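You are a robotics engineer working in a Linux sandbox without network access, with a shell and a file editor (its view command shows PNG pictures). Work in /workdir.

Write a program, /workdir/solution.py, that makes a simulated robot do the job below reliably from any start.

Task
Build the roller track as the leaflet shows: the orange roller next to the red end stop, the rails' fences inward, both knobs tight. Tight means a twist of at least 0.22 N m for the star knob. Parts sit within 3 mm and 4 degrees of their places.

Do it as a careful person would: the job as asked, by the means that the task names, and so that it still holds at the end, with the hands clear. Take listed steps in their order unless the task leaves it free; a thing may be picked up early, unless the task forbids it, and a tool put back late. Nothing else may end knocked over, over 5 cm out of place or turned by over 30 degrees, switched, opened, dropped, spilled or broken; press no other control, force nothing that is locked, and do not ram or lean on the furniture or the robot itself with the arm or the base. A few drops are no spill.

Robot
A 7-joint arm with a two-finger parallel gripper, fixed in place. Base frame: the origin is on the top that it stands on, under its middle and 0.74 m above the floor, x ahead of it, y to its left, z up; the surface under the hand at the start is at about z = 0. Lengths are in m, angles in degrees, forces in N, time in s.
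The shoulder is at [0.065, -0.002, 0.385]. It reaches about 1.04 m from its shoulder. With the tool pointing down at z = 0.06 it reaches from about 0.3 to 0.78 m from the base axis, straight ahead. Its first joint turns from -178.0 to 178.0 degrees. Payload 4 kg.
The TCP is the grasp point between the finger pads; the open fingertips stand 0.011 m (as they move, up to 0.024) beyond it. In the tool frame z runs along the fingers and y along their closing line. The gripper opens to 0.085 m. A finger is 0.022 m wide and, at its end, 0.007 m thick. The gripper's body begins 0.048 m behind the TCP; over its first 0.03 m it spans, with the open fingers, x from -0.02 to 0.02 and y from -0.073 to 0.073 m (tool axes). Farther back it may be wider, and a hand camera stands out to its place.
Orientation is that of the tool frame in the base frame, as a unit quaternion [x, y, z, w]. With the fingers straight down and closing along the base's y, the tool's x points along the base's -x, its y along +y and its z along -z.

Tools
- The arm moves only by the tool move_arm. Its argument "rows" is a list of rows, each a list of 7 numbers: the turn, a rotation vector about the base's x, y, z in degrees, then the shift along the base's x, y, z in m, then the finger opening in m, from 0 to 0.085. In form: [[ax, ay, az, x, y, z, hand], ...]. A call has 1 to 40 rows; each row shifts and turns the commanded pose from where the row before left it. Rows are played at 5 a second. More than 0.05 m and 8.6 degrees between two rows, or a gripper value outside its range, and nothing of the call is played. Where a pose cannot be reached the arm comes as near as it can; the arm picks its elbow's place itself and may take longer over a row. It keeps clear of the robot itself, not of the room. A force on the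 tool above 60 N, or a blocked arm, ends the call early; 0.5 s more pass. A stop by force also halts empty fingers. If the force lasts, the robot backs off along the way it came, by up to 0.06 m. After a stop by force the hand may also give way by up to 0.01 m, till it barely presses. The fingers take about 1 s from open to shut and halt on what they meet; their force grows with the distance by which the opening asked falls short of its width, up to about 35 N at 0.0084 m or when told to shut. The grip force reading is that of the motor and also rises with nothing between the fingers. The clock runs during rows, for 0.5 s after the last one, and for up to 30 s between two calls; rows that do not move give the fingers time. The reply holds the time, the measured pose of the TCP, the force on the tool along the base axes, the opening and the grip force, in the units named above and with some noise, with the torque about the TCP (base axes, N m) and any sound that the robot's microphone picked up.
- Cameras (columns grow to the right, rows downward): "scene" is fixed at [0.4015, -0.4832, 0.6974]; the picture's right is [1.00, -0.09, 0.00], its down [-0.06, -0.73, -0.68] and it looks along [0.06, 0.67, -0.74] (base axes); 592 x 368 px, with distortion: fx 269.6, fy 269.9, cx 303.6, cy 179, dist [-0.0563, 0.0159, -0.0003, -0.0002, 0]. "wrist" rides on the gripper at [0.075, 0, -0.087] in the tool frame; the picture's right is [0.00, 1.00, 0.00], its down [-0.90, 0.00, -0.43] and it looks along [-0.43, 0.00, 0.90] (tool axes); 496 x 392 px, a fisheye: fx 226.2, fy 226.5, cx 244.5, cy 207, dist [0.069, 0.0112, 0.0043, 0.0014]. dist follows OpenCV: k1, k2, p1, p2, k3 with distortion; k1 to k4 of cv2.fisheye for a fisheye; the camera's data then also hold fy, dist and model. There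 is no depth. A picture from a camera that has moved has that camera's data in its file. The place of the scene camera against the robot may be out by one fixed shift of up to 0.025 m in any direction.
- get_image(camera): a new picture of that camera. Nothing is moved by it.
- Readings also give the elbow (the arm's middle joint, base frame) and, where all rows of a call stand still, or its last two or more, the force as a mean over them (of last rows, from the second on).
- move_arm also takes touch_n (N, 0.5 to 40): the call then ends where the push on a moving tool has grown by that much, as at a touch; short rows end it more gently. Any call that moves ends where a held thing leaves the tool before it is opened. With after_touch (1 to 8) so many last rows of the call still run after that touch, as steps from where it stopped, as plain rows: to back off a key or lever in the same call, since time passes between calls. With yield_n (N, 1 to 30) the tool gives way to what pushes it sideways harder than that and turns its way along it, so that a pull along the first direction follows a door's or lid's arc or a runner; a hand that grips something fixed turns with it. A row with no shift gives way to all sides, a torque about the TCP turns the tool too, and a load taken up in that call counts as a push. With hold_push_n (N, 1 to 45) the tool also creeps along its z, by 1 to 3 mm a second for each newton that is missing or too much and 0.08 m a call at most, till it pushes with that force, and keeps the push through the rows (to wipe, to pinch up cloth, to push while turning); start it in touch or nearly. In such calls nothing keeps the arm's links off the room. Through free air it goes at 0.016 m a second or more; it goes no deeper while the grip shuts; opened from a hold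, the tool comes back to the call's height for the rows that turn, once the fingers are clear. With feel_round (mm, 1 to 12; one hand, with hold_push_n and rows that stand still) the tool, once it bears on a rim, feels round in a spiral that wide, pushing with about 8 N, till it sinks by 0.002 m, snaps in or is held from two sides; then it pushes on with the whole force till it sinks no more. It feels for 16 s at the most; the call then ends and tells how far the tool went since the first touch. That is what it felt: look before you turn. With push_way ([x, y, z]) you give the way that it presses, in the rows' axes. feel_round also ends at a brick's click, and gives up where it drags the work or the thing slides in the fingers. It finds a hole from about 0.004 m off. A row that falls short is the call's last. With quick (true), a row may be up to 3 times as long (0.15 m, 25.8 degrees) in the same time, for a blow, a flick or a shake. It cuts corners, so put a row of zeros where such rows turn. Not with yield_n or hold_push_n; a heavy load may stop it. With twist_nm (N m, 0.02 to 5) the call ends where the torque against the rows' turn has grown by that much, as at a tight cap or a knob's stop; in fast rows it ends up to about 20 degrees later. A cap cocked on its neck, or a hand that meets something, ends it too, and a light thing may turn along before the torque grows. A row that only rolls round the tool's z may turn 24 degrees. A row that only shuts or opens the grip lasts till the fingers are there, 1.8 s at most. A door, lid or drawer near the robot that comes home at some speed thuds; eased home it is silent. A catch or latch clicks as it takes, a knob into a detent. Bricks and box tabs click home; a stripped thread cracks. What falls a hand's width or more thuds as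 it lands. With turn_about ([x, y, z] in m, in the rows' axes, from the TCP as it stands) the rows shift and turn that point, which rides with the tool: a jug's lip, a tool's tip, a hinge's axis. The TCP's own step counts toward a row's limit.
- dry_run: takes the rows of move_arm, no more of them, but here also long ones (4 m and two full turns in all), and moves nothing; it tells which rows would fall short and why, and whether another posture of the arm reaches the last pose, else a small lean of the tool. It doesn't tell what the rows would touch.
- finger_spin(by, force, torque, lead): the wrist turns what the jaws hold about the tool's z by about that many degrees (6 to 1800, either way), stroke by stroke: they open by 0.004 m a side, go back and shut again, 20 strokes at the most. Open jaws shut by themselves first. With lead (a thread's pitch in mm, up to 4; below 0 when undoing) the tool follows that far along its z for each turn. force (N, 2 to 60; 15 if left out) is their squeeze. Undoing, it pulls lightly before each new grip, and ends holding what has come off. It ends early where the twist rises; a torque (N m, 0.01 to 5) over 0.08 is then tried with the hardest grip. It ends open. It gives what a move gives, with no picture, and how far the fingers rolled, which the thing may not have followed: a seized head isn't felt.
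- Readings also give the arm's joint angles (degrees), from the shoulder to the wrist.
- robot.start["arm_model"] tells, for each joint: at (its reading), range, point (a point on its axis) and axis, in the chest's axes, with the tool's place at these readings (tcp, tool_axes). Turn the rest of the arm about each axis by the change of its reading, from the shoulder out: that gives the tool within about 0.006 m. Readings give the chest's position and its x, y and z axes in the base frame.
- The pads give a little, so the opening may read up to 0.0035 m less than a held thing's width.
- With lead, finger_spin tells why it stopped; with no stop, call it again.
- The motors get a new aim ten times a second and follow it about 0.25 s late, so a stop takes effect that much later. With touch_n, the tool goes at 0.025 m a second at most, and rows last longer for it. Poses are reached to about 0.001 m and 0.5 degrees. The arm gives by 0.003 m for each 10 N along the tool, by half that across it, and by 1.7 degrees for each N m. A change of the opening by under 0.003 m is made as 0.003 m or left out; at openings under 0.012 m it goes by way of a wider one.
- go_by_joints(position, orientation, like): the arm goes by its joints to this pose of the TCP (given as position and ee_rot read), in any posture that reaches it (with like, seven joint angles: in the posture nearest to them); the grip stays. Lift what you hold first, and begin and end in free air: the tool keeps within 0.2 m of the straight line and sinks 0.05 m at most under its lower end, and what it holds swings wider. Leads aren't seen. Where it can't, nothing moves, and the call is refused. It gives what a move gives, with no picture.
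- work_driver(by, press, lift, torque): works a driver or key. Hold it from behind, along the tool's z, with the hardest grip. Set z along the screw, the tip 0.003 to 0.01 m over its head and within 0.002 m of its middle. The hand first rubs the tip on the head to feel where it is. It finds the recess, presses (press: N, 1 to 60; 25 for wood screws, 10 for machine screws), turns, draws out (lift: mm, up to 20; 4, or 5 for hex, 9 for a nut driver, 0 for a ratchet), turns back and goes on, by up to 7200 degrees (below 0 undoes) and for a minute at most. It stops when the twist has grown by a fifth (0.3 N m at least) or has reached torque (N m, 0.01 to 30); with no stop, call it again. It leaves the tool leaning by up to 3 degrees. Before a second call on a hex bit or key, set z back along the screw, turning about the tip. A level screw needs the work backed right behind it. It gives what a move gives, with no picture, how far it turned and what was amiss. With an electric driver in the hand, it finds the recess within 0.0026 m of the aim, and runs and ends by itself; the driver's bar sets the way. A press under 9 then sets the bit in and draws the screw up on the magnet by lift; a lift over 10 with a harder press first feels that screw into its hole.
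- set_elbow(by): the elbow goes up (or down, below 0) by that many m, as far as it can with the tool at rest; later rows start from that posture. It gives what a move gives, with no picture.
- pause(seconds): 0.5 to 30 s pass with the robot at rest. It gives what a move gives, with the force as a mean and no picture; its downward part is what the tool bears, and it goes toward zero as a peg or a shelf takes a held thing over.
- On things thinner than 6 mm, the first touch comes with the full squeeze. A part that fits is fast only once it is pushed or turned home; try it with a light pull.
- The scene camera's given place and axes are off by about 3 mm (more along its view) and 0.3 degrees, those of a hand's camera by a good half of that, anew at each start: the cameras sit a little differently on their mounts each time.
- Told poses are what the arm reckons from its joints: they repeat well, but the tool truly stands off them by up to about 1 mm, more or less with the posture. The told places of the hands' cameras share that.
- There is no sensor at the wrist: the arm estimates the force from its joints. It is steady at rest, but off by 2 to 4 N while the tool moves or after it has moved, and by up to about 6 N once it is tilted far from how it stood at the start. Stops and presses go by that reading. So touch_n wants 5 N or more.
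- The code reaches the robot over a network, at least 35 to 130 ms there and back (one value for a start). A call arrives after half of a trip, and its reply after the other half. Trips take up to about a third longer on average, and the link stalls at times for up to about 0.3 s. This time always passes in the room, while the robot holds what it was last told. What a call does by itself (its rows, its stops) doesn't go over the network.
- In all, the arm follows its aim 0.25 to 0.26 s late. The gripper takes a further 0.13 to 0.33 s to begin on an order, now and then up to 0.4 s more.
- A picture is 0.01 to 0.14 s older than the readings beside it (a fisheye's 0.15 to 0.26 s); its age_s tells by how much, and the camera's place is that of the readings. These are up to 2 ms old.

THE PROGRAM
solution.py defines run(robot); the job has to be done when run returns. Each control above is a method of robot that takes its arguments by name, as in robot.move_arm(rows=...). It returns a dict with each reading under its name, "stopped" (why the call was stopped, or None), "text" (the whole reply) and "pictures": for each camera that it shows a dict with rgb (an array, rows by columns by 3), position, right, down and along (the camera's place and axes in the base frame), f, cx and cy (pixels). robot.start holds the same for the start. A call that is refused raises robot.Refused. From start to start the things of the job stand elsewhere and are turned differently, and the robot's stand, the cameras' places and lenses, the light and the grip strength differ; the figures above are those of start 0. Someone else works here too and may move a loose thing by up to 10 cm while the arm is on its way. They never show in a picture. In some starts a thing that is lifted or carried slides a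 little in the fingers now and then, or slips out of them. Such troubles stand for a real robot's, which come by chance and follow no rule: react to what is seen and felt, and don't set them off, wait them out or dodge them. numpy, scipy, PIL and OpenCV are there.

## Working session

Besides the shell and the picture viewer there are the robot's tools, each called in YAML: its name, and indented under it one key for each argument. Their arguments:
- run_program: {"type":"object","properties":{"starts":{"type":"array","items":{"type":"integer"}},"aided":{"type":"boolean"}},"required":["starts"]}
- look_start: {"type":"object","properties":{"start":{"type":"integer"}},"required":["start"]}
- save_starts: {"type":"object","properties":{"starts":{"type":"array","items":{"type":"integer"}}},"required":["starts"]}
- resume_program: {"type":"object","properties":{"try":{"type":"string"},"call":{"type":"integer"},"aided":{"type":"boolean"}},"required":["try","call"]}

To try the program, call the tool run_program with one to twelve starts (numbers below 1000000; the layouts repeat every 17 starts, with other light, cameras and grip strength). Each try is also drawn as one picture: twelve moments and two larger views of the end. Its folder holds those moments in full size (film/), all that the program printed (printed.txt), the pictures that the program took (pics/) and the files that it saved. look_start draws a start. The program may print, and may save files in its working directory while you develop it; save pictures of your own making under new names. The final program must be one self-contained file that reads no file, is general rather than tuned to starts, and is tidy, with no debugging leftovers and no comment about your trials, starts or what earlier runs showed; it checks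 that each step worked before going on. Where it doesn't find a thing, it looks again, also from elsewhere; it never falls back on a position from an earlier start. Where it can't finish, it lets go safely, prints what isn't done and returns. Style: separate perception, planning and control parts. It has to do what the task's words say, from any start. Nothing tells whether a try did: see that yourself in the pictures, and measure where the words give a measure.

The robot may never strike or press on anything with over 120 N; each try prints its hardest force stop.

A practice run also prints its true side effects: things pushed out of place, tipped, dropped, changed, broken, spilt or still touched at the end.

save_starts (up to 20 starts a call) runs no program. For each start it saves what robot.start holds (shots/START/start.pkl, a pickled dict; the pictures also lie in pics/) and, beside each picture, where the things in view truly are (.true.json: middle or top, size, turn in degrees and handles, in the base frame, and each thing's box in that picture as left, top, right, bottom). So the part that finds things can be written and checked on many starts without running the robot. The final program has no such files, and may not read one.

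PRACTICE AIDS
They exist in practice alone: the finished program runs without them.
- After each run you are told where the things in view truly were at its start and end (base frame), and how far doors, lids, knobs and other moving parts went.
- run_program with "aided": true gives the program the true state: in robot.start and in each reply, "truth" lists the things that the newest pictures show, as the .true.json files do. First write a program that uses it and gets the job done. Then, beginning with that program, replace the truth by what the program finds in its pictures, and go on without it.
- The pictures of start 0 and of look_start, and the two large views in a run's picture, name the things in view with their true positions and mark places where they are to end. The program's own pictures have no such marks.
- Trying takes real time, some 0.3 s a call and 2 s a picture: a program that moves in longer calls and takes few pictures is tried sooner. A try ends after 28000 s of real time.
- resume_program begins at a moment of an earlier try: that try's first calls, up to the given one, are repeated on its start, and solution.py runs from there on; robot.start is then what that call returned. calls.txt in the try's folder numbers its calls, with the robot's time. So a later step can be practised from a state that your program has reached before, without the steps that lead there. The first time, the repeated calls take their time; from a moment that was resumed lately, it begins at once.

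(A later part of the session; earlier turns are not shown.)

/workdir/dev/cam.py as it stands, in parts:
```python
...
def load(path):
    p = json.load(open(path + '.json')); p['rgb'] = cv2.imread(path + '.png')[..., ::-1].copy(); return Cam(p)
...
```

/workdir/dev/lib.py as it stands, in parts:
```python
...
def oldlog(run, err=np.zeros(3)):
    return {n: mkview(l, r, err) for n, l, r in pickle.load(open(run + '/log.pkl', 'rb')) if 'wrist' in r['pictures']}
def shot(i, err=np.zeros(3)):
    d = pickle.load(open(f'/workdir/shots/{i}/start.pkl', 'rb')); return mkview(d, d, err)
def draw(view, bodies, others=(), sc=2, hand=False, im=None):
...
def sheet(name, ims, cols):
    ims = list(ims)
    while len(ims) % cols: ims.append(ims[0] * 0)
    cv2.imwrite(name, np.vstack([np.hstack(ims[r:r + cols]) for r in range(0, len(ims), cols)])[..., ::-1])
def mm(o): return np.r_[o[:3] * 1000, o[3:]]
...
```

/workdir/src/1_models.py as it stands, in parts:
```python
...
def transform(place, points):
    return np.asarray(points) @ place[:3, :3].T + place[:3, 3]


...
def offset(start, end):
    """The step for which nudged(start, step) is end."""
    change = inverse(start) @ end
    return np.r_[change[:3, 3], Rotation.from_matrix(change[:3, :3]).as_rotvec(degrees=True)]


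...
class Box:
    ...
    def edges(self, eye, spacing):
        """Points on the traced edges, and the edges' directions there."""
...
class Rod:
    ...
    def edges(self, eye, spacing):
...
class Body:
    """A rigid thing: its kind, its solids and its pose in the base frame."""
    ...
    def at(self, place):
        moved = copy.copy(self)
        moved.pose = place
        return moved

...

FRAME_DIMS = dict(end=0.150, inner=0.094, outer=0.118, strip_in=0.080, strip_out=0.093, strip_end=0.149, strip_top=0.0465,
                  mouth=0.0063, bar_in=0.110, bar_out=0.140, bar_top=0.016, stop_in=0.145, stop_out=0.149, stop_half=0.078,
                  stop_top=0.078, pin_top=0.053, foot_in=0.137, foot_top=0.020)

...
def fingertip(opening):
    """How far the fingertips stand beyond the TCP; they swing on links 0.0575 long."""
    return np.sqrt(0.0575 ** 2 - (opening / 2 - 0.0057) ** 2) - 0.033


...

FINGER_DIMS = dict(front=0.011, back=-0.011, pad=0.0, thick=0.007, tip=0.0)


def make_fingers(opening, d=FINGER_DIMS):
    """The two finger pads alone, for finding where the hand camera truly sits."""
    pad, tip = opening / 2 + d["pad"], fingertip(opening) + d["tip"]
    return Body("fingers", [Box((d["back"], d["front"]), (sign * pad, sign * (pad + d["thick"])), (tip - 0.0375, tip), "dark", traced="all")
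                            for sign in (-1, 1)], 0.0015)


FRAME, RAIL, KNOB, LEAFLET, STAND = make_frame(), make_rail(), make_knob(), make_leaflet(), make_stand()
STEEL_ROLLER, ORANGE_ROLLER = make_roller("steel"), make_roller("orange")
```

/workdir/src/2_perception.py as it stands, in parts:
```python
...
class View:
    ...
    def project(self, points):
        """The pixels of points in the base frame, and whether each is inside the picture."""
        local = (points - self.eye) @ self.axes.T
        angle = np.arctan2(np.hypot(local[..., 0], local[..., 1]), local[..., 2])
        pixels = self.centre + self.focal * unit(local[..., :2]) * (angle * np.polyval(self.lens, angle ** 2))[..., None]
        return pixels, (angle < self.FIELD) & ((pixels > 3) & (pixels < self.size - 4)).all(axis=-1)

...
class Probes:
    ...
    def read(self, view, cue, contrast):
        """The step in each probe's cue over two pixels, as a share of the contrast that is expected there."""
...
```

```bash
cd /workdir; cat src/2_perception.py; echo ------; cat dev/lib.py; echo ------; cat dev/t6.py; echo -----; cat dev/base.py
```

```text
# ======================================================================================
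# Perception: pictures, fitting a model's edges to them, and searching the bench
# ======================================================================================

WOOD = np.array([0.86, 0.78, 0.66])

# Three cues, each a mix of red, green and blue: lightness, warmth and redness. Bare wood has neither of the last two.
LIGHT, WARM, RED = range(3)
CUE_MIX = np.array([[0.3, 0.5, 0.2], [0.5, 0.5, -1.24], [1.0, -1.1, 0.0]])

# The materials by rank, each with its rough colour and the cue that tells it from those further down.
MATERIALS = {
    "hand": ((0.15, 0.15, 0.15), LIGHT),
    "yellow": ((0.85, 0.72, 0.24), WARM),
    "red": ((0.62, 0.17, 0.15), RED),
    "orange": ((0.88, 0.52, 0.22), WARM),
    "black": ((0.17, 0.17, 0.17), LIGHT),
    "dark": ((0.32, 0.32, 0.32), LIGHT),
    "steel": ((0.58, 0.57, 0.56), LIGHT),
    "hole": ((0.45, 0.40, 0.34), LIGHT),
    "bright": ((0.85, 0.85, 0.85), WARM),
    "wood": (WOOD, LIGHT),
}
RANK = {name: rank for rank, name in enumerate(MATERIALS)}
MATERIAL_CUE = np.array([cue for _, cue in MATERIALS.values()])
MATERIAL_LEVELS = np.array([colour for colour, _ in MATERIALS.values()]) @ CUE_MIX.T

Fit = namedtuple("Fit", "body support seen")


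def cast(bodies, eye, rays):
    """The depth and the material that each ray meets first; wood where it meets no body."""
    depth, material = np.full(len(rays), np.inf), np.full(len(rays), RANK["wood"])
    for body in bodies:
        for solid in body.solids:
            place = body.pose @ solid.place
            enter, by_top = solid.hit(transform(inverse(place), eye), rays @ place[:3, :3])
            nearer = enter < depth
            depth[nearer] = enter[nearer]
            material[nearer] = np.where(by_top[nearer], RANK[solid.material], RANK[solid.side])
    return depth, material


class View:
    """A picture of the hand's fisheye camera, with its colours balanced on the bench's wood."""

    FIELD = 1.12  # radians from the axis, up to which the picture is used

    def __init__(self, picture, tool, opening, mount_error):
        self.tool, self.opening = tool, opening
        self.eye = np.asarray(picture["position"]) + tool[:3, :3] @ mount_error
        self.axes = Rotation.from_matrix([picture["right"], picture["down"], picture["along"]]).as_matrix()
        self.focal = np.array([picture["f"], picture.get("fy", picture["f"])])
        self.centre = np.array([picture["cx"], picture["cy"]])
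        self.lens = np.r_[np.asarray(picture["dist"])[3::-1], 1.0]
        self.size = np.array(picture["rgb"].shape[1::-1])
        self.hand = make_hand(round(opening, 3)).at(tool)
        self.colours = self.balance(picture["rgb"].astype(np.float32))
        self.cues = (self.colours @ CUE_MIX.T).astype(np.float32)

    @staticmethod
    def balance(rgb):
        pixels = rgb[::3, ::3].reshape(-1, 3)
        saturation = 1 - pixels[:, 2] / (pixels[:, 0] + 1)
        woody = pixels[(saturation > 0.1) & (saturation < 0.42) & (pixels[:, 1] > 90) & (pixels[:, 0] >= pixels[:, 1])]
        return rgb * (WOOD / np.median(woody, axis=0) if len(woody) > 200 else 1 / 255)

    def project(self, points):
        """The pixels of points in the base frame, and whether each is inside the picture."""
        local = (points - self.eye) @ self.axes.T
        angle = np.arctan2(np.hypot(local[..., 0], local[..., 1]), local[..., 2])
        pixels = self.centre + self.focal * unit(local[..., :2]) * (angle * np.polyval(self.lens, angle ** 2))[..., None]
        return pixels, (angle < self.FIELD) & ((pixels > 3) & (pixels < self.size - 4)).all(axis=-1)

    def rays(self, pixels):
        flat = (pixels - self.centre) / self.focal
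        angle = bent = np.linalg.norm(flat, axis=-1, keepdims=True)
        for _ in range(12):
            angle = bent / np.polyval(self.lens, angle ** 2)
        return np.concatenate([unit(flat) * np.sin(angle), np.cos(angle)], axis=-1) @ self.axes

    def sample(self, image, pixels):
        x, y = pixels[..., 0].astype(np.float32), pixels[..., 1].astype(np.float32)
        return cv2.remap(image, x, y, cv2.INTER_LINEAR, borderMode=cv2.BORDER_REPLICATE)


class Probes:
    """Short lines across a body's visible edges in one view, and how much the picture steps along each."""

    STEP = 0.5

    def __init__(self, view, body, others, reach):
        local, directions = body.edges(view.eye)
        points, directions = transform(body.pose, local), directions @ body.pose[:3, :3].T
        pixels, inside = view.project(points)
        along = view.project(points + 1e-4 * directions)[0] - pixels
        across = unit(along[:, ::-1] * [1, -1])
        distance = np.linalg.norm(points - view.eye, axis=1)
        inside &= np.linalg.norm(along, axis=1) > 0.25e-4 * view.focal[0] / distance

        bodies = [body] + list(others) + ([] if body.kind == "fingers" else [view.hand])
        flanks = [pixels + side * across for side in (0.9, -0.9, 3.5, -3.5)]
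        depth, material = (found.reshape(4, -1) for found in cast(bodies, view.eye, view.rays(np.vstack(flanks))))
        cue = MATERIAL_CUE[material[:2].min(axis=0)]
        contrast = MATERIAL_LEVELS[material[0], cue] - MATERIAL_LEVELS[material[1], cue]
        exposed = cast(bodies, view.eye, unit(points - view.eye))[0] > distance - 0.0006
        keep = inside & exposed & (np.abs(contrast) > 0.1) & (material != RANK["hand"]).all(axis=0)

        self.index, self.local, self.pixels, self.across = np.flatnonzero(keep), local[keep], pixels[keep], across[keep]
        self.shifts = np.arange(-reach, reach + 0.1, self.STEP)
        self.steps = self.read(view, cue[keep], contrast[keep])
        self.levers = np.stack([((view.project(transform(nudged(body.pose, step), self.local))[0] - self.pixels)
                                 * self.across).sum(axis=1) / step.sum()
                                for step in np.diag([1e-5] * 3 + [1e-3] * 3)], axis=1)

    def read(self, view, cue, contrast):
        """The step in each probe's cue over two pixels, as a share of the contrast that is expected there."""
        if not len(cue):
            return np.zeros((0, len(self.shifts)))
        shifts = np.arange(self.shifts[0] - 1, self.shifts[-1] + 1.1, self.STEP)
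        line = self.pixels[:, None] + shifts[:, None] * self.across[:, None]
        beside = 0.8 * self.across[:, None, ::-1] * [1, -1]
        levels = sum(view.sample(view.cues, line + side * beside) for side in (-1, 0, 1))[np.arange(len(cue)), :, cue] / 3
        return (levels[:, 4:] - levels[:, :-4]) / contrast[:, None]

    def peaks(self):
        """How far along each probe its edge lies, and whether there is one."""
        steps = self.steps
        crest = (steps[:, 1:-1] >= steps[:, :-2]) & (steps[:, 1:-1] > steps[:, 2:])
        merit = crest * steps[:, 1:-1] * (1 - 0.6 * (self.shifts[1:-1] / self.shifts[-1]) ** 2)
        best, rows = merit.argmax(axis=1) + 1, np.arange(len(steps))
        before, top, after = (steps[rows, best + i] for i in (-1, 0, 1))
        between = 0.5 * (before - after) / np.minimum(before - 2 * top + after, -1e-6)
        return self.shifts[best] + self.STEP * np.clip(between, -0.5, 0.5), crest[rows, best - 1] & (top > 0.18)


def coarse_step(probes, slack):
    """Tries steps on a grid over the three freest ways to move, and returns the one that lays most edges right."""
    levers, steps = np.vstack([p.levers for p in probes]), np.vstack([p.steps for p in probes])
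    some = slice(None, None, 1 + len(levers) // 300)
    levers, steps = levers[some], np.pad(np.clip(steps[some], 0, 0.5), ((0, 0), (1, 1)))
    steps = ndimage.maximum_filter1d(steps, 3, axis=1)
    reach = probes[0].shifts[-1]
    pixels_per_unit = np.percentile(np.abs(levers), 90, axis=0) + 1e-9
    spans = np.minimum(2.5 * slack * pixels_per_unit, reach)
    free = np.argsort(-spans)[:3]
    ranges = [np.linspace(-span, span, 2 * int(span / 1.2) + 1) / scale if way in free and span > 1.2 else [0.0]
              for way, (span, scale) in enumerate(zip(spans, pixels_per_unit))]
    trials = np.stack(np.meshgrid(*ranges), axis=-1).reshape(-1, 6)
    columns = np.clip(np.rint((trials @ levers.T + reach) / Probes.STEP) + 1, 0, steps.shape[1] - 1).astype(int)
    merit = steps[np.arange(len(levers)), columns].mean(axis=1) - 0.002 * ((trials / slack) ** 2).sum(axis=1)
    return trials[merit.argmax()]


def fit(body, views, others, slack, reach=10):
    """Moves the body, within about slack of its pose, till its edges lie on those in the views.

    slack holds three shifts and three turns in the body's axes; reach is how many pixels off it may be.
    The result's support is the share of the edges in sight that were found, and seen is their number.
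    """
    slack, guess = np.asarray(slack, float), body.pose
    support, seen = 0.0, 0
    for stage, stage_reach in enumerate((reach, 3.0, 2.0, 2.0)):
        probes = [Probes(view, body, others, stage_reach) for view in views]
        levers = np.vstack([p.levers for p in probes])
        seen = len(levers)
        if seen < 12:
            return Fit(body, 0.0, seen)
        if stage == 0:
            body = body.at(nudged(body.pose, coarse_step(probes, slack)))
            continue
        misses, found = (np.concatenate(column) for column in zip(*[p.peaks() for p in probes]))
        step, drift = np.zeros(6), offset(guess, body.pose)
        for _ in range(6):
            weights = found / (1 + ((misses - levers @ step) / (0.25 * stage_reach)) ** 2)
            normal = (levers.T * weights) @ levers + np.diag(slack ** -2.0)
            step = np.linalg.solve(normal, (levers.T * weights) @ misses - drift / slack ** 2)
        body = body.at(nudged(body.pose, step))
        support = np.mean(found & (np.abs(misses - levers @ step) < 0.8))
    return Fit(body, support, seen)
------
import glob, pickle, json, sys, time
for _f in sorted(glob.glob('/workdir/src/[1-9]*.py')): exec(compile(open(_f).read(), _f, 'exec'))
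np.set_printoptions(precision=2, suppress=True, linewidth=200)
def tool_of(r):
    T = np.eye(4); T[:3,:3] = Rotation.from_quat(r['ee_rot']).as_matrix(); T[:3,3] = r['position']; return T
def mkview(l, r, err=np.zeros(3)):
    v = View(r['pictures']['wrist'], tool_of(l), l['grip_width'], np.asarray(err)); v.rgb = r['pictures']['wrist']['rgb']; return v
def oldlog(run, err=np.zeros(3)):
    return {n: mkview(l, r, err) for n, l, r in pickle.load(open(run + '/log.pkl', 'rb')) if 'wrist' in r['pictures']}
def shot(i, err=np.zeros(3)):
    d = pickle.load(open(f'/workdir/shots/{i}/start.pkl', 'rb')); return mkview(d, d, err)
def draw(view, bodies, others=(), sc=2, hand=False, im=None):
    if im is None: im = cv2.resize(view.rgb, None, fx=sc, fy=sc, interpolation=cv2.INTER_CUBIC)
    for b in bodies:
        p = Probes(view, b, [o for o in list(bodies) + list(others) if o is not b], 2.0)
        if not len(p.pixels): continue
        m, f = p.peaks()
        for uv, mm, ff in zip(p.pixels, m, f):
            c = (0, 255, 0) if ff and abs(mm) < 0.8 else (255, 0, 255) if ff else (255, 0, 0)
            cv2.circle(im, tuple(np.rint(((uv + .5) * sc - .5) * 16).astype(int).tolist()), 14, c, -1, cv2.LINE_AA, 4)
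    if hand:
        X, Y = np.meshgrid(np.arange(496.), np.arange(392.)); d, m = cast([view.hand], view.eye, view.rays(np.stack([X, Y], -1).reshape(-1, 2)))
        mk = cv2.resize(np.isfinite(d).reshape(392, 496).astype(np.uint8), None, fx=sc, fy=sc, interpolation=cv2.INTER_NEAREST)
        im[cv2.morphologyEx(mk, cv2.MORPH_GRADIENT, np.ones((2, 2))) > 0] = (0, 255, 255)
    return im
def sheet(name, ims, cols):
    ims = list(ims)
    while len(ims) % cols: ims.append(ims[0] * 0)
    cv2.imwrite(name, np.vstack([np.hstack(ims[r:r + cols]) for r in range(0, len(ims), cols)])[..., ::-1])
def mm(o): return np.r_[o[:3] * 1000, o[3:]]
def refine_dims(make, dims, items, free, sigma=0.002, rounds=3, bias=True):
    """items: list of (view, pose, others, slack, extra) ; jointly fits dims and per-item poses"""
    dims = dict(dims); items = [list(i) for i in items]; cur = [i[1] for i in items]
    for _ in range(rounds):
        n = len(free); N = n + 6 * len(items); A = np.zeros((N, N)); b = np.zeros(N)
        for k, (v, T0, others, slack, extra) in enumerate(items):
            body = make(*extra, dims).at(cur[k]); p = Probes(v, body, others, 2.5)
            if len(p.index) < 5: continue
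            m, f = p.peaks(); J = np.zeros((len(m), N)); J[:, n + 6 * k:n + 6 * k + 6] = p.levers
            for j, key in enumerate(free):
                d2 = dict(dims); d2[key] += 1e-6; loc = make(*extra, d2).at(cur[k]).edges(v.eye)[0]
                if len(loc) != len(body.edges(v.eye)[0]): continue
                J[:, j] = ((v.project(transform(cur[k], loc[p.index]))[0] - p.pixels) * p.across).sum(1) / 1e-6
            w = f / (1 + (m / 0.7) ** 2); A += (J.T * w) @ J; b += (J.T * w) @ m
            s = slice(n + 6 * k, n + 6 * k + 6); A[s, s] += np.diag(np.array(slack, float) ** -2); b[s] -= offset(T0, cur[k]) / np.array(slack, float) ** 2
        A[:n, :n] += np.eye(n) / sigma ** 2; A += np.eye(N) * 1e-6
        x = np.linalg.solve(A, b)
        for j, key in enumerate(free): dims[key] += x[j]
        cur = [nudged(c, x[n + 6 * k:n + 6 * k + 6]) for k, c in enumerate(cur)]
    sd = np.sqrt(np.diag(np.linalg.inv(A)))[:n]
    print(' '.join(f'{k}={dims[k]*1000:.2f}({s*1000:.2f})' for k, s in zip(free, sd)))
    return dims, cur
------
exec(open('dev/lib.py').read())
V=oldlog('runs/003_start0')
F=FRAME.at(pose(0.33,0.2,0,-90)); items=[]; ims=[]
for n in 'abcdefghijkl':
    t=time.time(); r=fit(F,[V[n]],[],[.003,.003,.002,.3,.3,1]); print(n,mm(offset(F.pose,r.body.pose)),round(r.support,2),r.seen,round(time.time()-t,2))
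    items.append((V[n],r.body.pose,[],[.003,.003,.002,.3,.3,1],()))
d,cur=refine_dims(make_frame,FRAME_DIMS,items,[k for k in FRAME_DIMS if k not in('pin_top','foot_in','foot_top')],rounds=6)
for n,c in zip('abcdefghijkl',cur): print(n,mm(offset(F.pose,c)))
# fingers over the starts
items=[]
for i in range(17):
    v=shot(i); b=make_fingers(v.opening).at(v.tool); r=fit(b,[v],[],[.002,.002,.002,.01,.01,.01]); print(i,v.opening,mm(offset(b.pose,r.body.pose))[:3],round(r.support,2),r.seen)
    if i<2: ims.append(draw(v,[r.body],sc=4)[880:1360,400:1600])
sheet('m1.png',ims,1)
-----
import numpy as np, cv2, pickle, time
from scipy.spatial.transform import Rotation as Rot

def down(yaw, pitch=0.0):
    """tool orientation, fingers down; yaw 0: closing along base y, camera toward -x; pitch>0: wrist leans to +x (camera on the upper side)"""
    return Rot.from_euler('z', yaw, degrees=True) * Rot.from_euler('y', pitch, degrees=True) * Rot.from_quat([0, 1, 0, 0])

class Arm:
    def __init__(s, robot):
        s.r = robot; s.last = robot.start; s.grip = min(0.085, robot.start['grip_width']); s.log = []
    @property
    def p(s): return np.array(s.last['position'], float)
    @property
    def R(s): return Rot.from_quat(s.last['ee_rot'])
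    def rows(s, rows, **k):
        s.last = s.r.move_arm(rows=[[float(v) for v in r] for r in rows], **k); s.grip = rows[-1][6]
        return s.last
    def go(s, p, R=None, grip=None, step=0.04, astep=8.0, still=0, **k):
        R = s.R if R is None else R
        g = s.grip if grip is None else grip
        d = np.array(p) - s.p; a = (R * s.R.inv()).as_rotvec(degrees=True)
        n = int(max(1, np.ceil(np.linalg.norm(d) / step), np.ceil(np.linalg.norm(a) / astep)))
        rows = [list(a / n) + list(d / n) + [g]] * n + [[0]*6+[g]]*still
        while rows:
            s.rows(rows[:40], **k); rows = rows[40:]
            if s.last['stopped']: break
        return s.last
    def show(s, tag=''):
        l = s.last
        print(tag, 't', l['time'], 'p', l['position'], 'q', l['ee_rot'], 'F', l['force'], 'T', l['ft_torque'], 'g', l['grip_width'], l['grip_force'], 'J', l['joint angles'], 'stop', l['stopped'])
    def snap(s, name, cam='wrist'):
        s.last = s.r.pause(seconds=0.8)
        s.show(name)
        r = s.r.get_image(camera=cam)
        s.log.append((name, s.last, r))
        pickle.dump(s.log, open('log.pkl', 'wb'))
        return r
```

View /workdir/start0/pics/000_scene.png

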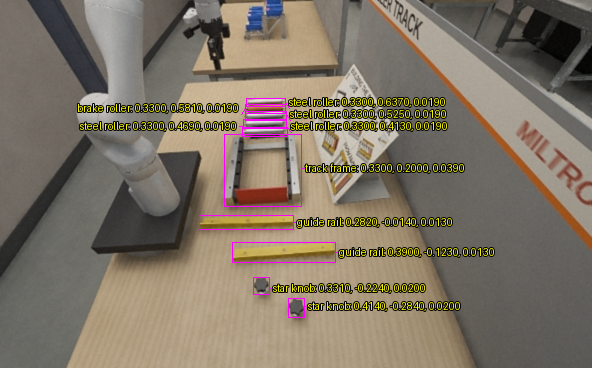

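View /workdir/start0/pics/000_wrist.png

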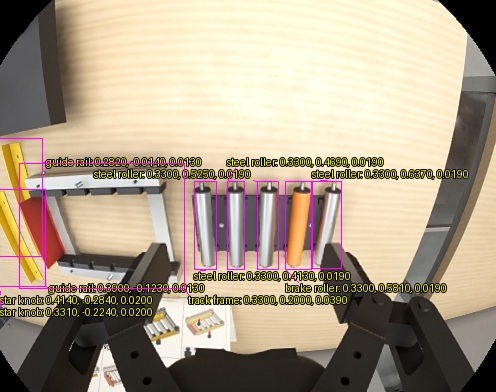

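```bash
cd /workdir; ls shots/0 shots/0/* | head -20; python - <<'E'
import json,glob,pickle
import numpy as np
for i in range(17):
    fs=glob.glob(f'shots/{i}/**/*scene*.true.json',recursive=True)
    d=json.load(open(fs[0]))
    if i==0: print(json.dumps(d)[:1500])
E
```

```text
shots/0/start.pkl

shots/0:
pics
start.pkl

shots/0/pics:
000_scene.json
000_scene.png
000_scene.true.json
000_wrist.json
000_wrist.png
000_wrist.true.json
{"time_s": 0.0, "things": [{"name": "steel roller", "centre": [0.33, 0.637, 0.019], "size": [0.03, 0.03, 0.182], "yaw": -90.0, "tilt": 90, "foot_top_z": [0.004, 0.034], "box": [246, 98, 285, 106]}, {"name": "steel roller", "centre": [0.33, 0.413, 0.019], "size": [0.03, 0.03, 0.182], "yaw": -90.0, "tilt": 90, "foot_top_z": [0.004, 0.034], "box": [242, 127, 287, 136]}, {"name": "steel roller", "centre": [0.33, 0.525, 0.019], "size": [0.03, 0.03, 0.182], "yaw": -90.0, "tilt": 90, "foot_top_z": [0.004, 0.034], "box": [245, 111, 286, 120]}, {"name": "steel roller", "centre": [0.33, 0.469, 0.019], "size": [0.03, 0.03, 0.182], "yaw": -90.0, "tilt": 90, "foot_top_z": [0.004, 0.034], "box": [243, 119, 286, 128]}, {"name": "brake roller", "centre": [0.33, 0.581, 0.019], "size": [0.03, 0.03, 0.182], "yaw": -90.0, "tilt": 90, "foot_top_z": [0.004, 0.034], "box": [245, 104, 285, 113]}, {"name": "guide rail", "centre": [0.282, -0.014, 0.013], "size": [0.28, 0.038, 0.025], "yaw": -3.0, "tilt": 0, "foot_top_z": [0.0, 0.025], "box": [199, 215, 293, 229]}, {"name": "guide rail", "centre": [0.39, -0.123, 0.013], "size": [0.28, 0.038, 0.025], "yaw": 0.0, "tilt": 0, "foot_top_z": [0.0, 0.025], "box": [232, 242, 335, 262]}, {"name": "star knob", "centre": [0.414, -0.284, 0.02], "size": [0.037, 0.032, 0.039], "yaw": 42.0, "tilt": 0, "foot_top_z": [0.0, 0.039], "box":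 [288, 298, 304, 317]}, {"name": "star knob", "centre": [0.331, -0.224, 0.02], "size": [0.037, 0.032, 0.039], "yaw": -117.0, "tilt": 0
```

```bash
cd /workdir; python - <<'E'
import pickle
d=pickle.load(open('shots/0/start.pkl','rb'))
for k,v in d.items():
    if k=='pictures':
        for c,p in v.items(): print(c,{a:b for a,b in p.items() if a!='rgb'})
    else: print(k,':',v)
E
```

```text
stopped : None
text : time: 0.0
position: [0.1958, 0.4851, 0.2838]
ee_rot: [0.002, 1.0, 0.0, 0.001]
force: [0.0, 0.0, 0.0]
ft_torque: [0.0, 0.0, 0.0]
grip_width: 0.0853
grip_force: 0.1
joint angles: [67.9, 33.0, -10.2, 85.1, 6.4, 62.4, 100.3]
elbow: [0.151, 0.2093, 0.7381]
chest position: [-0.0001, 0.0001, 0.3847]
chest axes: [[1.0, -0.0002, 0.0], [0.0002, 1.0, 0.0], [0.0, 0.0, 1.0]]
time : 0.0
position : [0.1958, 0.4851, 0.2838]
ee_rot : [0.002, 1.0, 0.0, 0.001]
force : [0.0, 0.0, 0.0]
ft_torque : [0.0, 0.0, 0.0]
grip_width : 0.0853
grip_force : 0.1
joint angles : [67.9, 33.0, -10.2, 85.1, 6.4, 62.4, 100.3]
elbow : [0.151, 0.2093, 0.7381]
chest position : [-0.0001, 0.0001, 0.3847]
chest axes : [[1.0, -0.0002, 0.0], [0.0002, 1.0, 0.0], [0.0, 0.0, 1.0]]
scene {'position': array([ 0.4015, -0.4832,  0.6974]), 'right': array([ 0.9962, -0.087 ,  0.    ]), 'down': array([-0.0641, -0.7336, -0.6766]), 'along': array([ 0.0589,  0.674 , -0.7364]), 'f': 269.6, 'cx': 303.6, 'cy': 179.0, 'fy': 269.9, 'dist': array([-0.0563,  0.0159, -0.0003, -0.0002,  0.    ]), 'model': 'radial', 'age_s': 0.079}
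wrist {'position': array([0.1211, 0.4852, 0.3709]), 'right': array([0.0027, 1.    , 0.0017]), 'down': array([ 0.9012, -0.0031,  0.4335]), 'along': array([ 4.335e-01,  4.000e-04, -9.012e-01]), 'f': 226.2, 'cx': 244.5, 'cy': 207.0, 'fy': 226.5, 'dist': array([0.069 , 0.0112, 0.0043, 0.0014]), 'model': 'fisheye', 'age_s': 0.239}
arm_model : {'at': [67.94, 32.98, -10.25, 85.14, 6.38, 62.39, 100.28], 'range': [[-175.0, 175.0], [-126.0, 126.0], [-175.0, 175.0], [2.0, 145.0], [-175.0, 175.0], [-117.0, 117.0], [-175.0, 175.0]], 'point': [[0.06, 0.0, -0.1283], [0.065, -0.002, 0.0], [0.1139, 0.1017, 0.1765], [0.1507, 0.2093, 0.3536], [0.1783, 0.3925, 0.2578], [0.1953, 0.4848, 0.2088], [0.1954, 0.485, 0.0413]], 'axis': [[0.0, 0.0, 1.0], [-0.9268, 0.3756, 0.0], [-0.2044, -0.5045, -0.8389], [-0.9681, 0.2313, 0.0969], [-0.1619, -0.8716, 0.4627], [-0.9833, 0.1818, -0.0017], [-0.0018, -0.0006, 1.0]], 'slides': [False, False, False, False, False, False, False], 'tcp': [0.1957, 0.485, -0.1007], 'tool_axes': [[-1.0, 0.0034, -0.0018], [0.0034, 1.0, 0.0006], [0.0018, 0.0006, -1.0]]}
```

```bash
cd /workdir; python - <<'E'
import json,glob,pickle
import numpy as np
for i in range(17):
    T={}
    for f in glob.glob(f'shots/{i}/pics/*.true.json'):
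        for t in json.load(open(f))['things']: T[(t['name'],tuple(t['centre']))]=t
    d=pickle.load(open(f'shots/{i}/start.pkl','rb'))
    s=f"{i} tcp{d['position']} J{d['joint angles']}\n   "
    for n in ['track frame','guide rail','star knob','brake roller']:
        s+=' '.join(f"{n.split()[-1]}({t['centre'][0]:.3f},{t['centre'][1]:.3f},{t['yaw']:.0f})" for (a,_),t in T.items() if a==n)+' '
    s+=' '.join(f"{a}({t['centre'][0]:.3f},{t['centre'][1]:.3f},{t['yaw']:.0f})" for (a,_),t in T.items() if a not in ['track frame','guide rail','star knob','brake roller','steel roller'])
    print(s)
E
```

```text
0 tcp[0.1958, 0.4851, 0.2838] J[67.9, 33.0, -10.2, 85.1, 6.4, 62.4, 100.3]
   frame(0.330,0.200,-90) rail(0.282,-0.014,-3) rail(0.390,-0.123,0) knob(0.414,-0.284,42) knob(0.331,-0.224,-117) roller(0.330,0.581,-90) 
1 tcp[0.317, 0.3424, 0.2593] J[47.6, 26.0, -7.5, 102.6, 4.2, 51.7, 123.0]
   frame(0.280,0.150,-90) rail(0.298,-0.070,2) rail(0.300,-0.156,-1) knob(0.260,-0.322,6) knob(0.531,-0.177,26) roller(0.280,0.531,-90) leaflet(0.528,0.236,-88)
2 tcp[0.2994, 0.4119, 0.3132] J[54.2, 27.7, -8.4, 88.2, 4.3, 64.4, 116.5]
   frame(0.280,0.250,-90) rail(0.372,0.046,-3) rail(0.298,-0.024,1) knob(0.274,-0.170,-96) knob(0.468,-0.126,-19) roller(0.280,0.631,-90) leaflet(0.582,0.389,-80)
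3 tcp[0.0932, 0.4483, 0.2895] J[81.3, 25.9, -6.3, 95.9, 3.2, 58.4, 91.4]
   frame(0.330,0.200,-90) rail(0.374,0.005,3) rail(0.281,-0.093,-8) knob(0.145,-0.219,-29) knob(0.328,-0.179,-169) roller(0.330,0.581,-90) 
4 tcp[0.117, 0.4442, 0.3042] J[78.0, 24.7, -6.4, 94.7, 3.1, 60.8, 94.6]
   frame(0.330,0.300,-90) rail(0.329,0.087,-8) rail(0.354,-0.044,15) knob(0.151,-0.095,-124) knob(0.283,-0.140,-111) roller(0.330,0.681,-90) 
5 tcp[0.4477, 0.2118, 0.3079] J[7.0, 27.0, -31.4, 94.9, 15.5, 62.5, 137.1]
   frame(0.280,0.100,-90) rail(0.283,-0.136,-7) rail(0.280,-0.225,4) knob(0.248,-0.332,-22) knob(0.392,-0.349,40) roller(0.280,0.481,-90) leaflet(0.553,0.183,-94)
6 tcp[0.5418, -0.0428, 0.3012] J[22.8, 33.7, 45.3, 89.2, -25.2, 67.7, -152.6]
   frame(0.330,-0.100,-90) rail(0.357,-0.313,9) rail(0.314,-0.392,0) knob(0.215,-0.563,-128) knob(0.359,-0.480,-173) roller(0.330,0.281,-90) leaflet(0.645,-0.202,-86)
7 tcp[0.4503, 0.341, 0.3097] J[35.7, 33.2, -9.0, 79.5, 5.3, 67.7, 134.8]
   frame(0.330,0.100,-90) rail(0.322,-0.114,7) rail(0.377,-0.223,17) knob(0.190,-0.304,-11) knob(0.315,-0.329,-94) roller(0.330,0.481,-90) leaflet(0.620,0.179,-79)
8 tcp[0.4805, 0.2528, 0.3529] J[15.3, 29.5, -25.4, 80.2, 12.8, 73.2, 138.4]
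   frame(0.330,0.300,-90) rail(0.333,0.096,-5) rail(0.294,-0.033,3) knob(0.256,-0.191,-147) knob(0.393,-0.116,37) roller(0.330,0.681,-90) leaflet(0.594,0.246,-92)
9 tcp[0.128, 0.4944, 0.344] J[82.6, 28.5, 1.0, 80.2, -0.5, 71.2, 98.4]
    rail(0.299,-0.070,10) rail(0.393,-0.187,-14) knob(0.153,-0.342,101) knob(0.360,-0.350,175) roller(0.330,0.531,-90) 
10 tcp[0.1316, 0.4406, 0.2984] J[76.0, 24.9, -6.5, 95.7, 3.2, 59.6, 96.4]
   frame(0.330,0.200,-90) rail(0.276,-0.036,-1) rail(0.349,-0.099,-2) knob(0.282,-0.170,-129) knob(0.525,-0.213,-48) roller(0.330,0.581,-90) 
11 tcp[0.46, -0.0224, 0.3621] J[-52.1, 39.7, -84.0, 95.7, 39.9, 81.5, 143.0]
   frame(0.330,0.100,-90) rail(0.304,-0.129,-179) rail(0.415,-0.206,-6) knob(0.203,-0.228,177) knob(0.306,-0.354,79) roller(0.330,0.481,-90) leaflet(0.634,0.097,-94)
12 tcp[0.5248, 0.1405, 0.3527] J[-10.8, 34.1, -47.4, 80.8, 25.2, 75.9, 142.5]
   frame(0.280,0.150,-90) rail(0.230,-0.099,1) rail(0.270,-0.165,3) knob(0.229,-0.311,85) knob(0.434,-0.236,19) roller(0.280,0.531,-90) leaflet(0.566,0.209,-73)
13 tcp[0.4167, 0.3324, 0.2925] J[37.0, 30.4, -9.1, 87.8, 5.2, 62.2, 132.7]
   frame(0.330,0.200,-90) rail(0.293,0.003,-3) rail(0.260,-0.116,-13) knob(0.249,-0.235,175) knob(0.312,-0.220,110) roller(0.330,0.581,-90) leaflet(0.581,0.273,-95)
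14 tcp[0.0427, 0.4356, 0.2601] J[85.2, 26.9, -9.8, 101.0, 5.6, 52.5, 82.7]
   frame(0.330,0.300,-90) rail(0.290,0.108,2) rail(0.424,-0.027,-27) knob(0.288,-0.170,-59) knob(0.423,-0.155,-138) roller(0.330,0.681,-90) 
15 tcp[0.2316, -0.4358, 0.3115] J[-66.9, 26.3, 2.6, 90.3, -1.3, 63.4, -110.1]
   frame(0.304,-0.163,-135) rail(0.130,-0.305,-43) rail(0.031,-0.320,-55) knob(-0.104,-0.353,168) knob(0.095,-0.617,-117) roller(0.573,0.107,-135) leaflet(0.453,-0.462,-134)
16 tcp[0.3273, 0.3189, 0.256] J[43.4, 25.1, -8.9, 105.1, 4.9, 50.2, 125.3]
   frame(0.330,0.150,-90) rail(0.275,-0.077,-175) rail(0.320,-0.148,-3) knob(0.231,-0.304,112) knob(0.436,-0.244,29) roller(0.330,0.531,-90) leaflet(0.626,0.100,-96)
```

```bash
cd /workdir; cat > dev/t7.py <<'E'
exec(open('dev/lib.py').read())
V=oldlog('runs/003_start0'); print(list(V))
ims=[]
for v in [V['r'],shot(3)]:
    im=cv2.resize(np.clip(v.rgb.astype(float)**0.6*255**0.4,0,255).astype(np.uint8),None,fx=6,fy=6,interpolation=cv2.INTER_CUBIC)
    b=make_fingers(v.opening).at(v.tool)
    loc,_=b.edges(v.eye); px,_=v.project(transform(b.pose,loc))
    for uv in px: cv2.circle(im, tuple(np.rint(((uv + .5) * 6 - .5) * 16).astype(int).tolist()), 14, (0,255,0), -1, cv2.LINE_AA, 4)
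    ims.append(np.hstack([im[225*6:335*6,90*6:190*6],im[225*6:335*6,300*6:400*6]]))
sheet('m1.png',ims,1)
E
python dev/t7.py
```

```text
['a', 'b', 'c', 'd', 'e', 'f', 'g', 'h', 'i', 'j', 'k', 'l', 'm', 'n', 'o', 'p', 'q', 'r', 's', 'base', 'g32', 'g0']
```

View /workdir/m1.png

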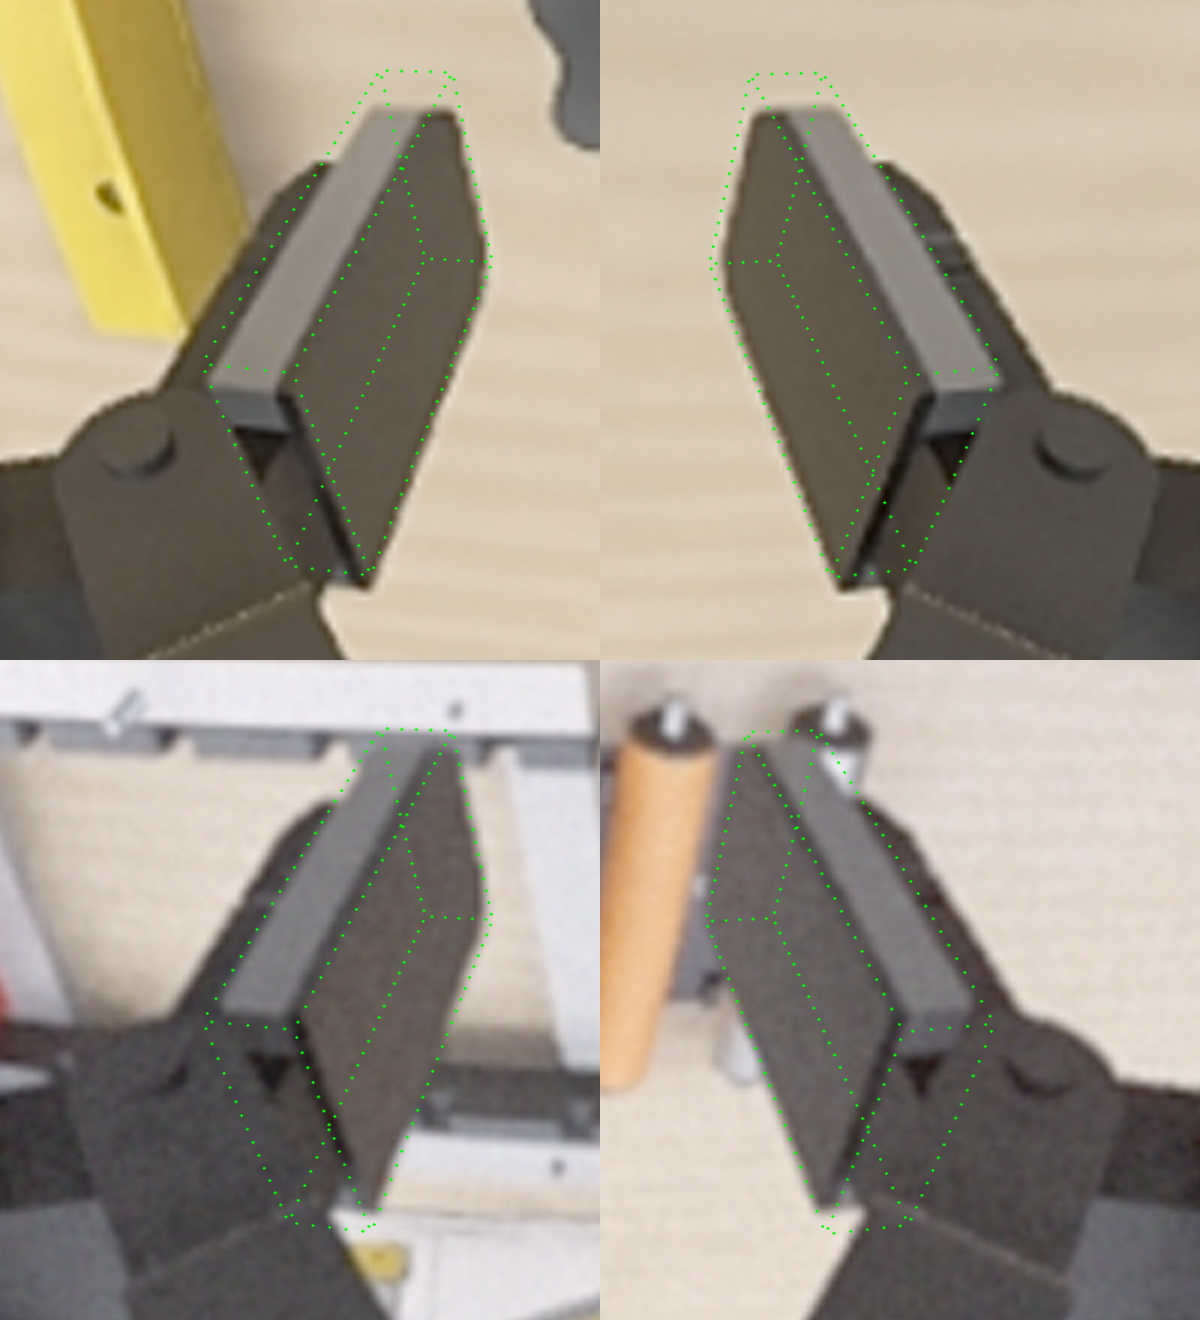

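save_starts:
  starts: [17,18,19,20,21,22,23,24,25,26,27,28,29,30,31,32,33,34,35,36]

```text
shots/17: start.pkl, pics/000_scene.true.json, pics/000_wrist.true.json
shots/18: start.pkl, pics/000_scene.true.json, pics/000_wrist.true.json
shots/19: start.pkl, pics/000_scene.true.json, pics/000_wrist.true.json
shots/20: start.pkl, pics/000_scene.true.json, pics/000_wrist.true.json
shots/21: start.pkl, pics/000_scene.true.json, pics/000_wrist.true.json
shots/22: start.pkl, pics/000_scene.true.json, pics/000_wrist.true.json
shots/23: start.pkl, pics/000_scene.true.json, pics/000_wrist.true.json
shots/24: start.pkl, pics/000_scene.true.json, pics/000_wrist.true.json
shots/25: start.pkl, pics/000_scene.true.json, pics/000_wrist.true.json
shots/26: start.pkl, pics/000_scene.true.json, pics/000_wrist.true.json
shots/27: start.pkl, pics/000_scene.true.json, pics/000_wrist.true.json
shots/28: start.pkl, pics/000_scene.true.json, pics/000_wrist.true.json
shots/29: start.pkl, pics/000_scene.true.json, pics/000_wrist.true.json
shots/30: start.pkl, pics/000_scene.true.json, pics/000_wrist.true.json
shots/31: start.pkl, pics/000_scene.true.json, pics/000_wrist.true.json
shots/32: start.pkl, pics/000_scene.true.json, pics/000_wrist.true.json
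shots/33: start.pkl, pics/000_scene.true.json, pics/000_wrist.true.json
shots/34: start.pkl, pics/000_scene.true.json, pics/000_wrist.true.json
shots/35: start.pkl, pics/000_scene.true.json, pics/000_wrist.true.json
shots/36: start.pkl, pics/000_scene.true.json, pics/000_wrist.true.json
```

save_starts:
  starts: [37,38,39,40,41,42,43,44,45,46,47,48,49,50,51,52,53,54,55,56]

```text
shots/37: start.pkl, pics/000_scene.true.json, pics/000_wrist.true.json
shots/38: start.pkl, pics/000_scene.true.json, pics/000_wrist.true.json
shots/39: start.pkl, pics/000_scene.true.json, pics/000_wrist.true.json
shots/40: start.pkl, pics/000_scene.true.json, pics/000_wrist.true.json
shots/41: start.pkl, pics/000_scene.true.json, pics/000_wrist.true.json
shots/42: start.pkl, pics/000_scene.true.json, pics/000_wrist.true.json
shots/43: start.pkl, pics/000_scene.true.json, pics/000_wrist.true.json
shots/44: start.pkl, pics/000_scene.true.json, pics/000_wrist.true.json
shots/45: start.pkl, pics/000_scene.true.json, pics/000_wrist.true.json
shots/46: start.pkl, pics/000_scene.true.json, pics/000_wrist.true.json
shots/47: start.pkl, pics/000_scene.true.json, pics/000_wrist.true.json
shots/48: start.pkl, pics/000_scene.true.json, pics/000_wrist.true.json
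shots/49: start.pkl, pics/000_scene.true.json, pics/000_wrist.true.json
shots/50: start.pkl, pics/000_scene.true.json, pics/000_wrist.true.json
shots/51: start.pkl, pics/000_scene.true.json, pics/000_wrist.true.json
shots/52: start.pkl, pics/000_scene.true.json, pics/000_wrist.true.json
shots/53: start.pkl, pics/000_scene.true.json, pics/000_wrist.true.json
shots/54: start.pkl, pics/000_scene.true.json, pics/000_wrist.true.json
shots/55: start.pkl, pics/000_scene.true.json, pics/000_wrist.true.json
shots/56: start.pkl, pics/000_scene.true.json, pics/000_wrist.true.json
```

```bash
cd /workdir; python - <<'E'
import re
s=open('src/1_models.py').read()
old=s[s.index('FINGER_DIMS = '):s.index('FRAME, RAIL, KNOB, LEAFLET')]
new='''FINGER_DIMS = dict(front=0.011, back=-0.011, pad=0.0, thick=0.007, tip=0.0)


class Pad(Box):
    """A finger's pad. Only its edges at the tip and its inner rear edge stand out against the bench."""

    def edges(self, eye, spacing):
        points, directions = super().edges(eye, spacing)
        inner = points[:, 1] * self.place[1, 3] < 0
        keep = (points[:, 2] > 0.5 * self.half[2]) | (inner & (points[:, 0] < 0) & (directions[:, 2] > 0))
        return points[keep], directions[keep]


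def make_fingers(opening, d=FINGER_DIMS):
    """The two finger pads alone, for finding where the hand camera truly sits."""
    pad, tip = opening / 2 + d["pad"], fingertip(opening) + d["tip"]
    return Body("fingers", [Pad((d["back"], d["front"]), (sign * pad, sign * (pad + d["thick"])), (tip - 0.0375, tip), "dark", traced="all")
                            for sign in (-1, 1)], 0.001)


'''
s=s.replace(old,new)
s=s.replace('''FRAME_DIMS = dict(end=0.150, inner=0.094, outer=0.118, strip_in=0.080, strip_out=0.093, strip_end=0.149, strip_top=0.0465,
                  mouth=0.0063, bar_in=0.110, bar_out=0.140, bar_top=0.016, stop_in=0.145, stop_out=0.149, stop_half=0.078,
                  stop_top=0.078, pin_top=0.053, foot_in=0.137, foot_top=0.020)''','''FRAME_DIMS = dict(end=0.150, inner=0.094, outer=0.118, strip_in=0.080, strip_out=0.093, strip_end=0.1487, strip_top=0.0468,
                  mouth=0.0064, bar_in=0.1104, bar_out=0.1395, bar_top=0.016, stop_in=0.147, stop_out=0.150, stop_half=0.079,
                  stop_top=0.0783, pin_top=0.053, foot_in=0.137, foot_top=0.020)''')
open('src/1_models.py','w').write(s)
E
cat > dev/t7.py <<'E'
exec(open('dev/lib.py').read())
items=[];E=[];ims=[]
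S=[.002,.002,.002,.01,.01,.01]
for i in range(57):
    v=shot(i); b=make_fingers(0.085).at(v.tool); r=fit(b,[v],[],S,reach=12); e=mm(offset(b.pose,r.body.pose))[:3]
    print(i,v.opening,e,round(r.support,2),r.seen)
    if r.support>0.6: E.append(e); items.append((v,b.pose,[],S,(0.085,),r.body.pose))
    if i<6: ims.append(draw(v,[r.body],sc=4)[880:1360,400:1600])
print(np.mean(E,0),np.std(E,0),len(E))
sheet('m1.png',ims,2)
V=oldlog('runs/003_start0')
for n,v in V.items():
    b=make_fingers(0.085 if v.opening>0.084 else v.opening).at(v.tool); r=fit(b,[v],[],S,reach=12); print(n,v.opening,mm(offset(b.pose,r.body.pose))[:3],round(r.support,2),r.seen)
E
python dev/t7.py
```

```text
0 0.0853 [-1.08  0.47 -2.21] 0.68 154
1 0.0853 [0.89 0.37 3.46] 0.7 154
2 0.0852 [ 2.11 -1.04  0.04] 0.68 154
3 0.0851 [ 0.04 -0.21  0.37] 0.59 154
4 0.0851 [ 0.29 -0.86 -1.22] 0.57 154
5 0.0851 [ 1.44  1.11 -2.54] 0.73 154
6 0.0851 [ 3.57 -1.14 -1.3 ] 0.61 154
7 0.0853 [-0.06  0.03 -1.14] 0.71 154
8 0.0852 [ 0.23 -0.21 -3.03] 0.73 154
9 0.0851 [ 1.13  0.58 -2.96] 0.73 154
10 0.0853 [-0.16  0.13 -0.14] 0.55 154
11 0.0853 [-0.06 -1.31 -0.27] 0.73 154
12 0.0853 [-0.08 -1.64 -0.33] 0.7 154
13 0.0851 [ 1.64  1.63 -1.25] 0.69 154
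14 0.0851 [-2.15 -0.93 -0.04] 0.6 154
15 0.0853 [ 3.4  -0.95 -0.88] 0.74 154
16 0.0852 [-0.57  1.82  2.54] 0.73 154
17 0.0853 [ 1.66  0.93 -1.53] 0.69 154
18 0.0853 [ 0.44 -0.1   1.53] 0.71 154
19 0.0853 [ 0.05 -2.75  0.03] 0.66 154
20 0.0853 [-1.82  0.34  0.5 ] 0.62 154
21 0.0852 [ 1.96 -1.69 -1.13] 0.73 154
22 0.0853 [ 0.12 -1.91 -0.79] 0.67 154
23 0.0852 [ 2.99  0.22 -4.84] 0.7 154
24 0.0852 [ 0.27 -0.05 -0.27] 0.73 154
25 0.0853 [ 0.14 -1.93 -0.83] 0.75 154
26 0.0853 [2.34 0.27 0.28] 0.71 154
27 0.0853 [ 2.87  1.5  -2.1 ] 0.69 154
28 0.0853 [ 0.88 -0.16 -0.71] 0.71 154
29 0.0852 [ 1.26 -1.51 -1.01] 0.73 154
30 0.0853 [ 3.99 -0.3  -1.98] 0.65 154
31 0.0851 [-0.03 -0.36 -0.81] 0.69 154
32 0.0853 [-1.8   0.47  0.47] 0.75 154
33 0.0851 [ 4.11 -0.62 -2.44] 0.66 154
34 0.0853 [-0.1  -2.02  0.24] 0.71 154
35 0.0853 [ 0.26  0.41 -1.31] 0.68 154
36 0.0851 [ 3.17 -1.05 -0.94] 0.75 154
37 0.0853 [ 1.86 -0.53 -1.24] 0.77 154
38 0.0852 [ 0.14 -1.63 -2.46] 0.67 154
39 0.0852 [ 1.25  0.62 -1.5 ] 0.73 154
40 0.0851 [ 2.29  0.24 -1.16] 0.72 154
41 0.0852 [ 4.01 -0.33 -1.96] 0.71 154
42 0.0851 [-0.08  1.08 -1.42] 0.69 154
43 0.0853 [ 1.47 -1.25 -1.25] 0.82 154
44 0.0852 [ 2.37 -0.76 -3.02] 0.69 154
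45 0.0851 [ 1.87 -0.97 -0.45] 0.73 154
46 0.0852 [-1.23  1.66  0.46] 0.75 154
47 0.0851 [ 3.52  0.47 -2.75] 0.71 154
48 0.0851 [-2.57 -0.98  0.97] 0.73 154
49 0.0851 [-0.64  0.96 -2.27] 0.73 154
50 0.0853 [-1.79 -0.66  1.46] 0.78 154
51 0.0852 [2.65 1.9  0.04] 0.73 154
52 0.0852 [ 0.13 -0.57  1.68] 0.72 154
53 0.0852 [-1.14 -0.65  0.98] 0.69 154
54 0.0852 [ 1.4   0.9  -0.13] 0.75 154
55 0.0851 [ 0.86  0.18 -2.45] 0.65 154
56 0.0852 [1.38 2.41 0.71] 0.72 154
[ 1.   -0.16 -0.82] [1.63 1.13 1.52] 53
a 0.0853 [-0.22  0.98 -2.1 ] 0.71 154
b 0.0853 [-0.26 -0.12 -2.09] 0.57 154
c 0.0853 [ 0.12  0.15 -2.2 ] 0.53 154
d 0.0853 [ 0.02  0.57 -2.02] 0.6 154
e 0.0853 [ 0.23  0.55 -1.79] 0.62 154
f 0.0853 [ 0.24  0.44 -2.15] 0.68 154
g 0.0853 [-0.48  1.11 -1.99] 0.69 154
h 0.0853 [-0.67  0.88  1.04] 0.45 154
i 0.0853 [-0.86  1.17 -2.12] 0.71 154
j 0.0853 [-0.76  0.69 -2.06] 0.52 154
k 0.0853 [-0.5  -0.28  0.59] 0.45 154
l 0.0853 [-0.79 -0.03 -2.26] 0.68 154
m 0.0853 [ 0.17  0.6  -1.9 ] 0.72 154
n 0.0853 [-0.34  1.2  -1.81] 0.67 154
o 0.0853 [ 0.1   0.32 -1.82] 0.73 154
p 0.0853 [ 0.09  0.29 -2.13] 0.73 154
q 0.0853 [-0.67 -0.09 -2.28] 0.73 154
r 0.0853 [-0.09  0.34 -1.93] 0.73 154
s 0.0853 [-0.08  0.71 -2.32] 0.73 154
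base 0.0853 [-0.09  0.6  -2.1 ] 0.67 154
g32 0.0317 [-1.97 -0.29 -3.19] 0.78 158
g0 0.0 [-2.2   1.61 -1.26] 0.66 32
```

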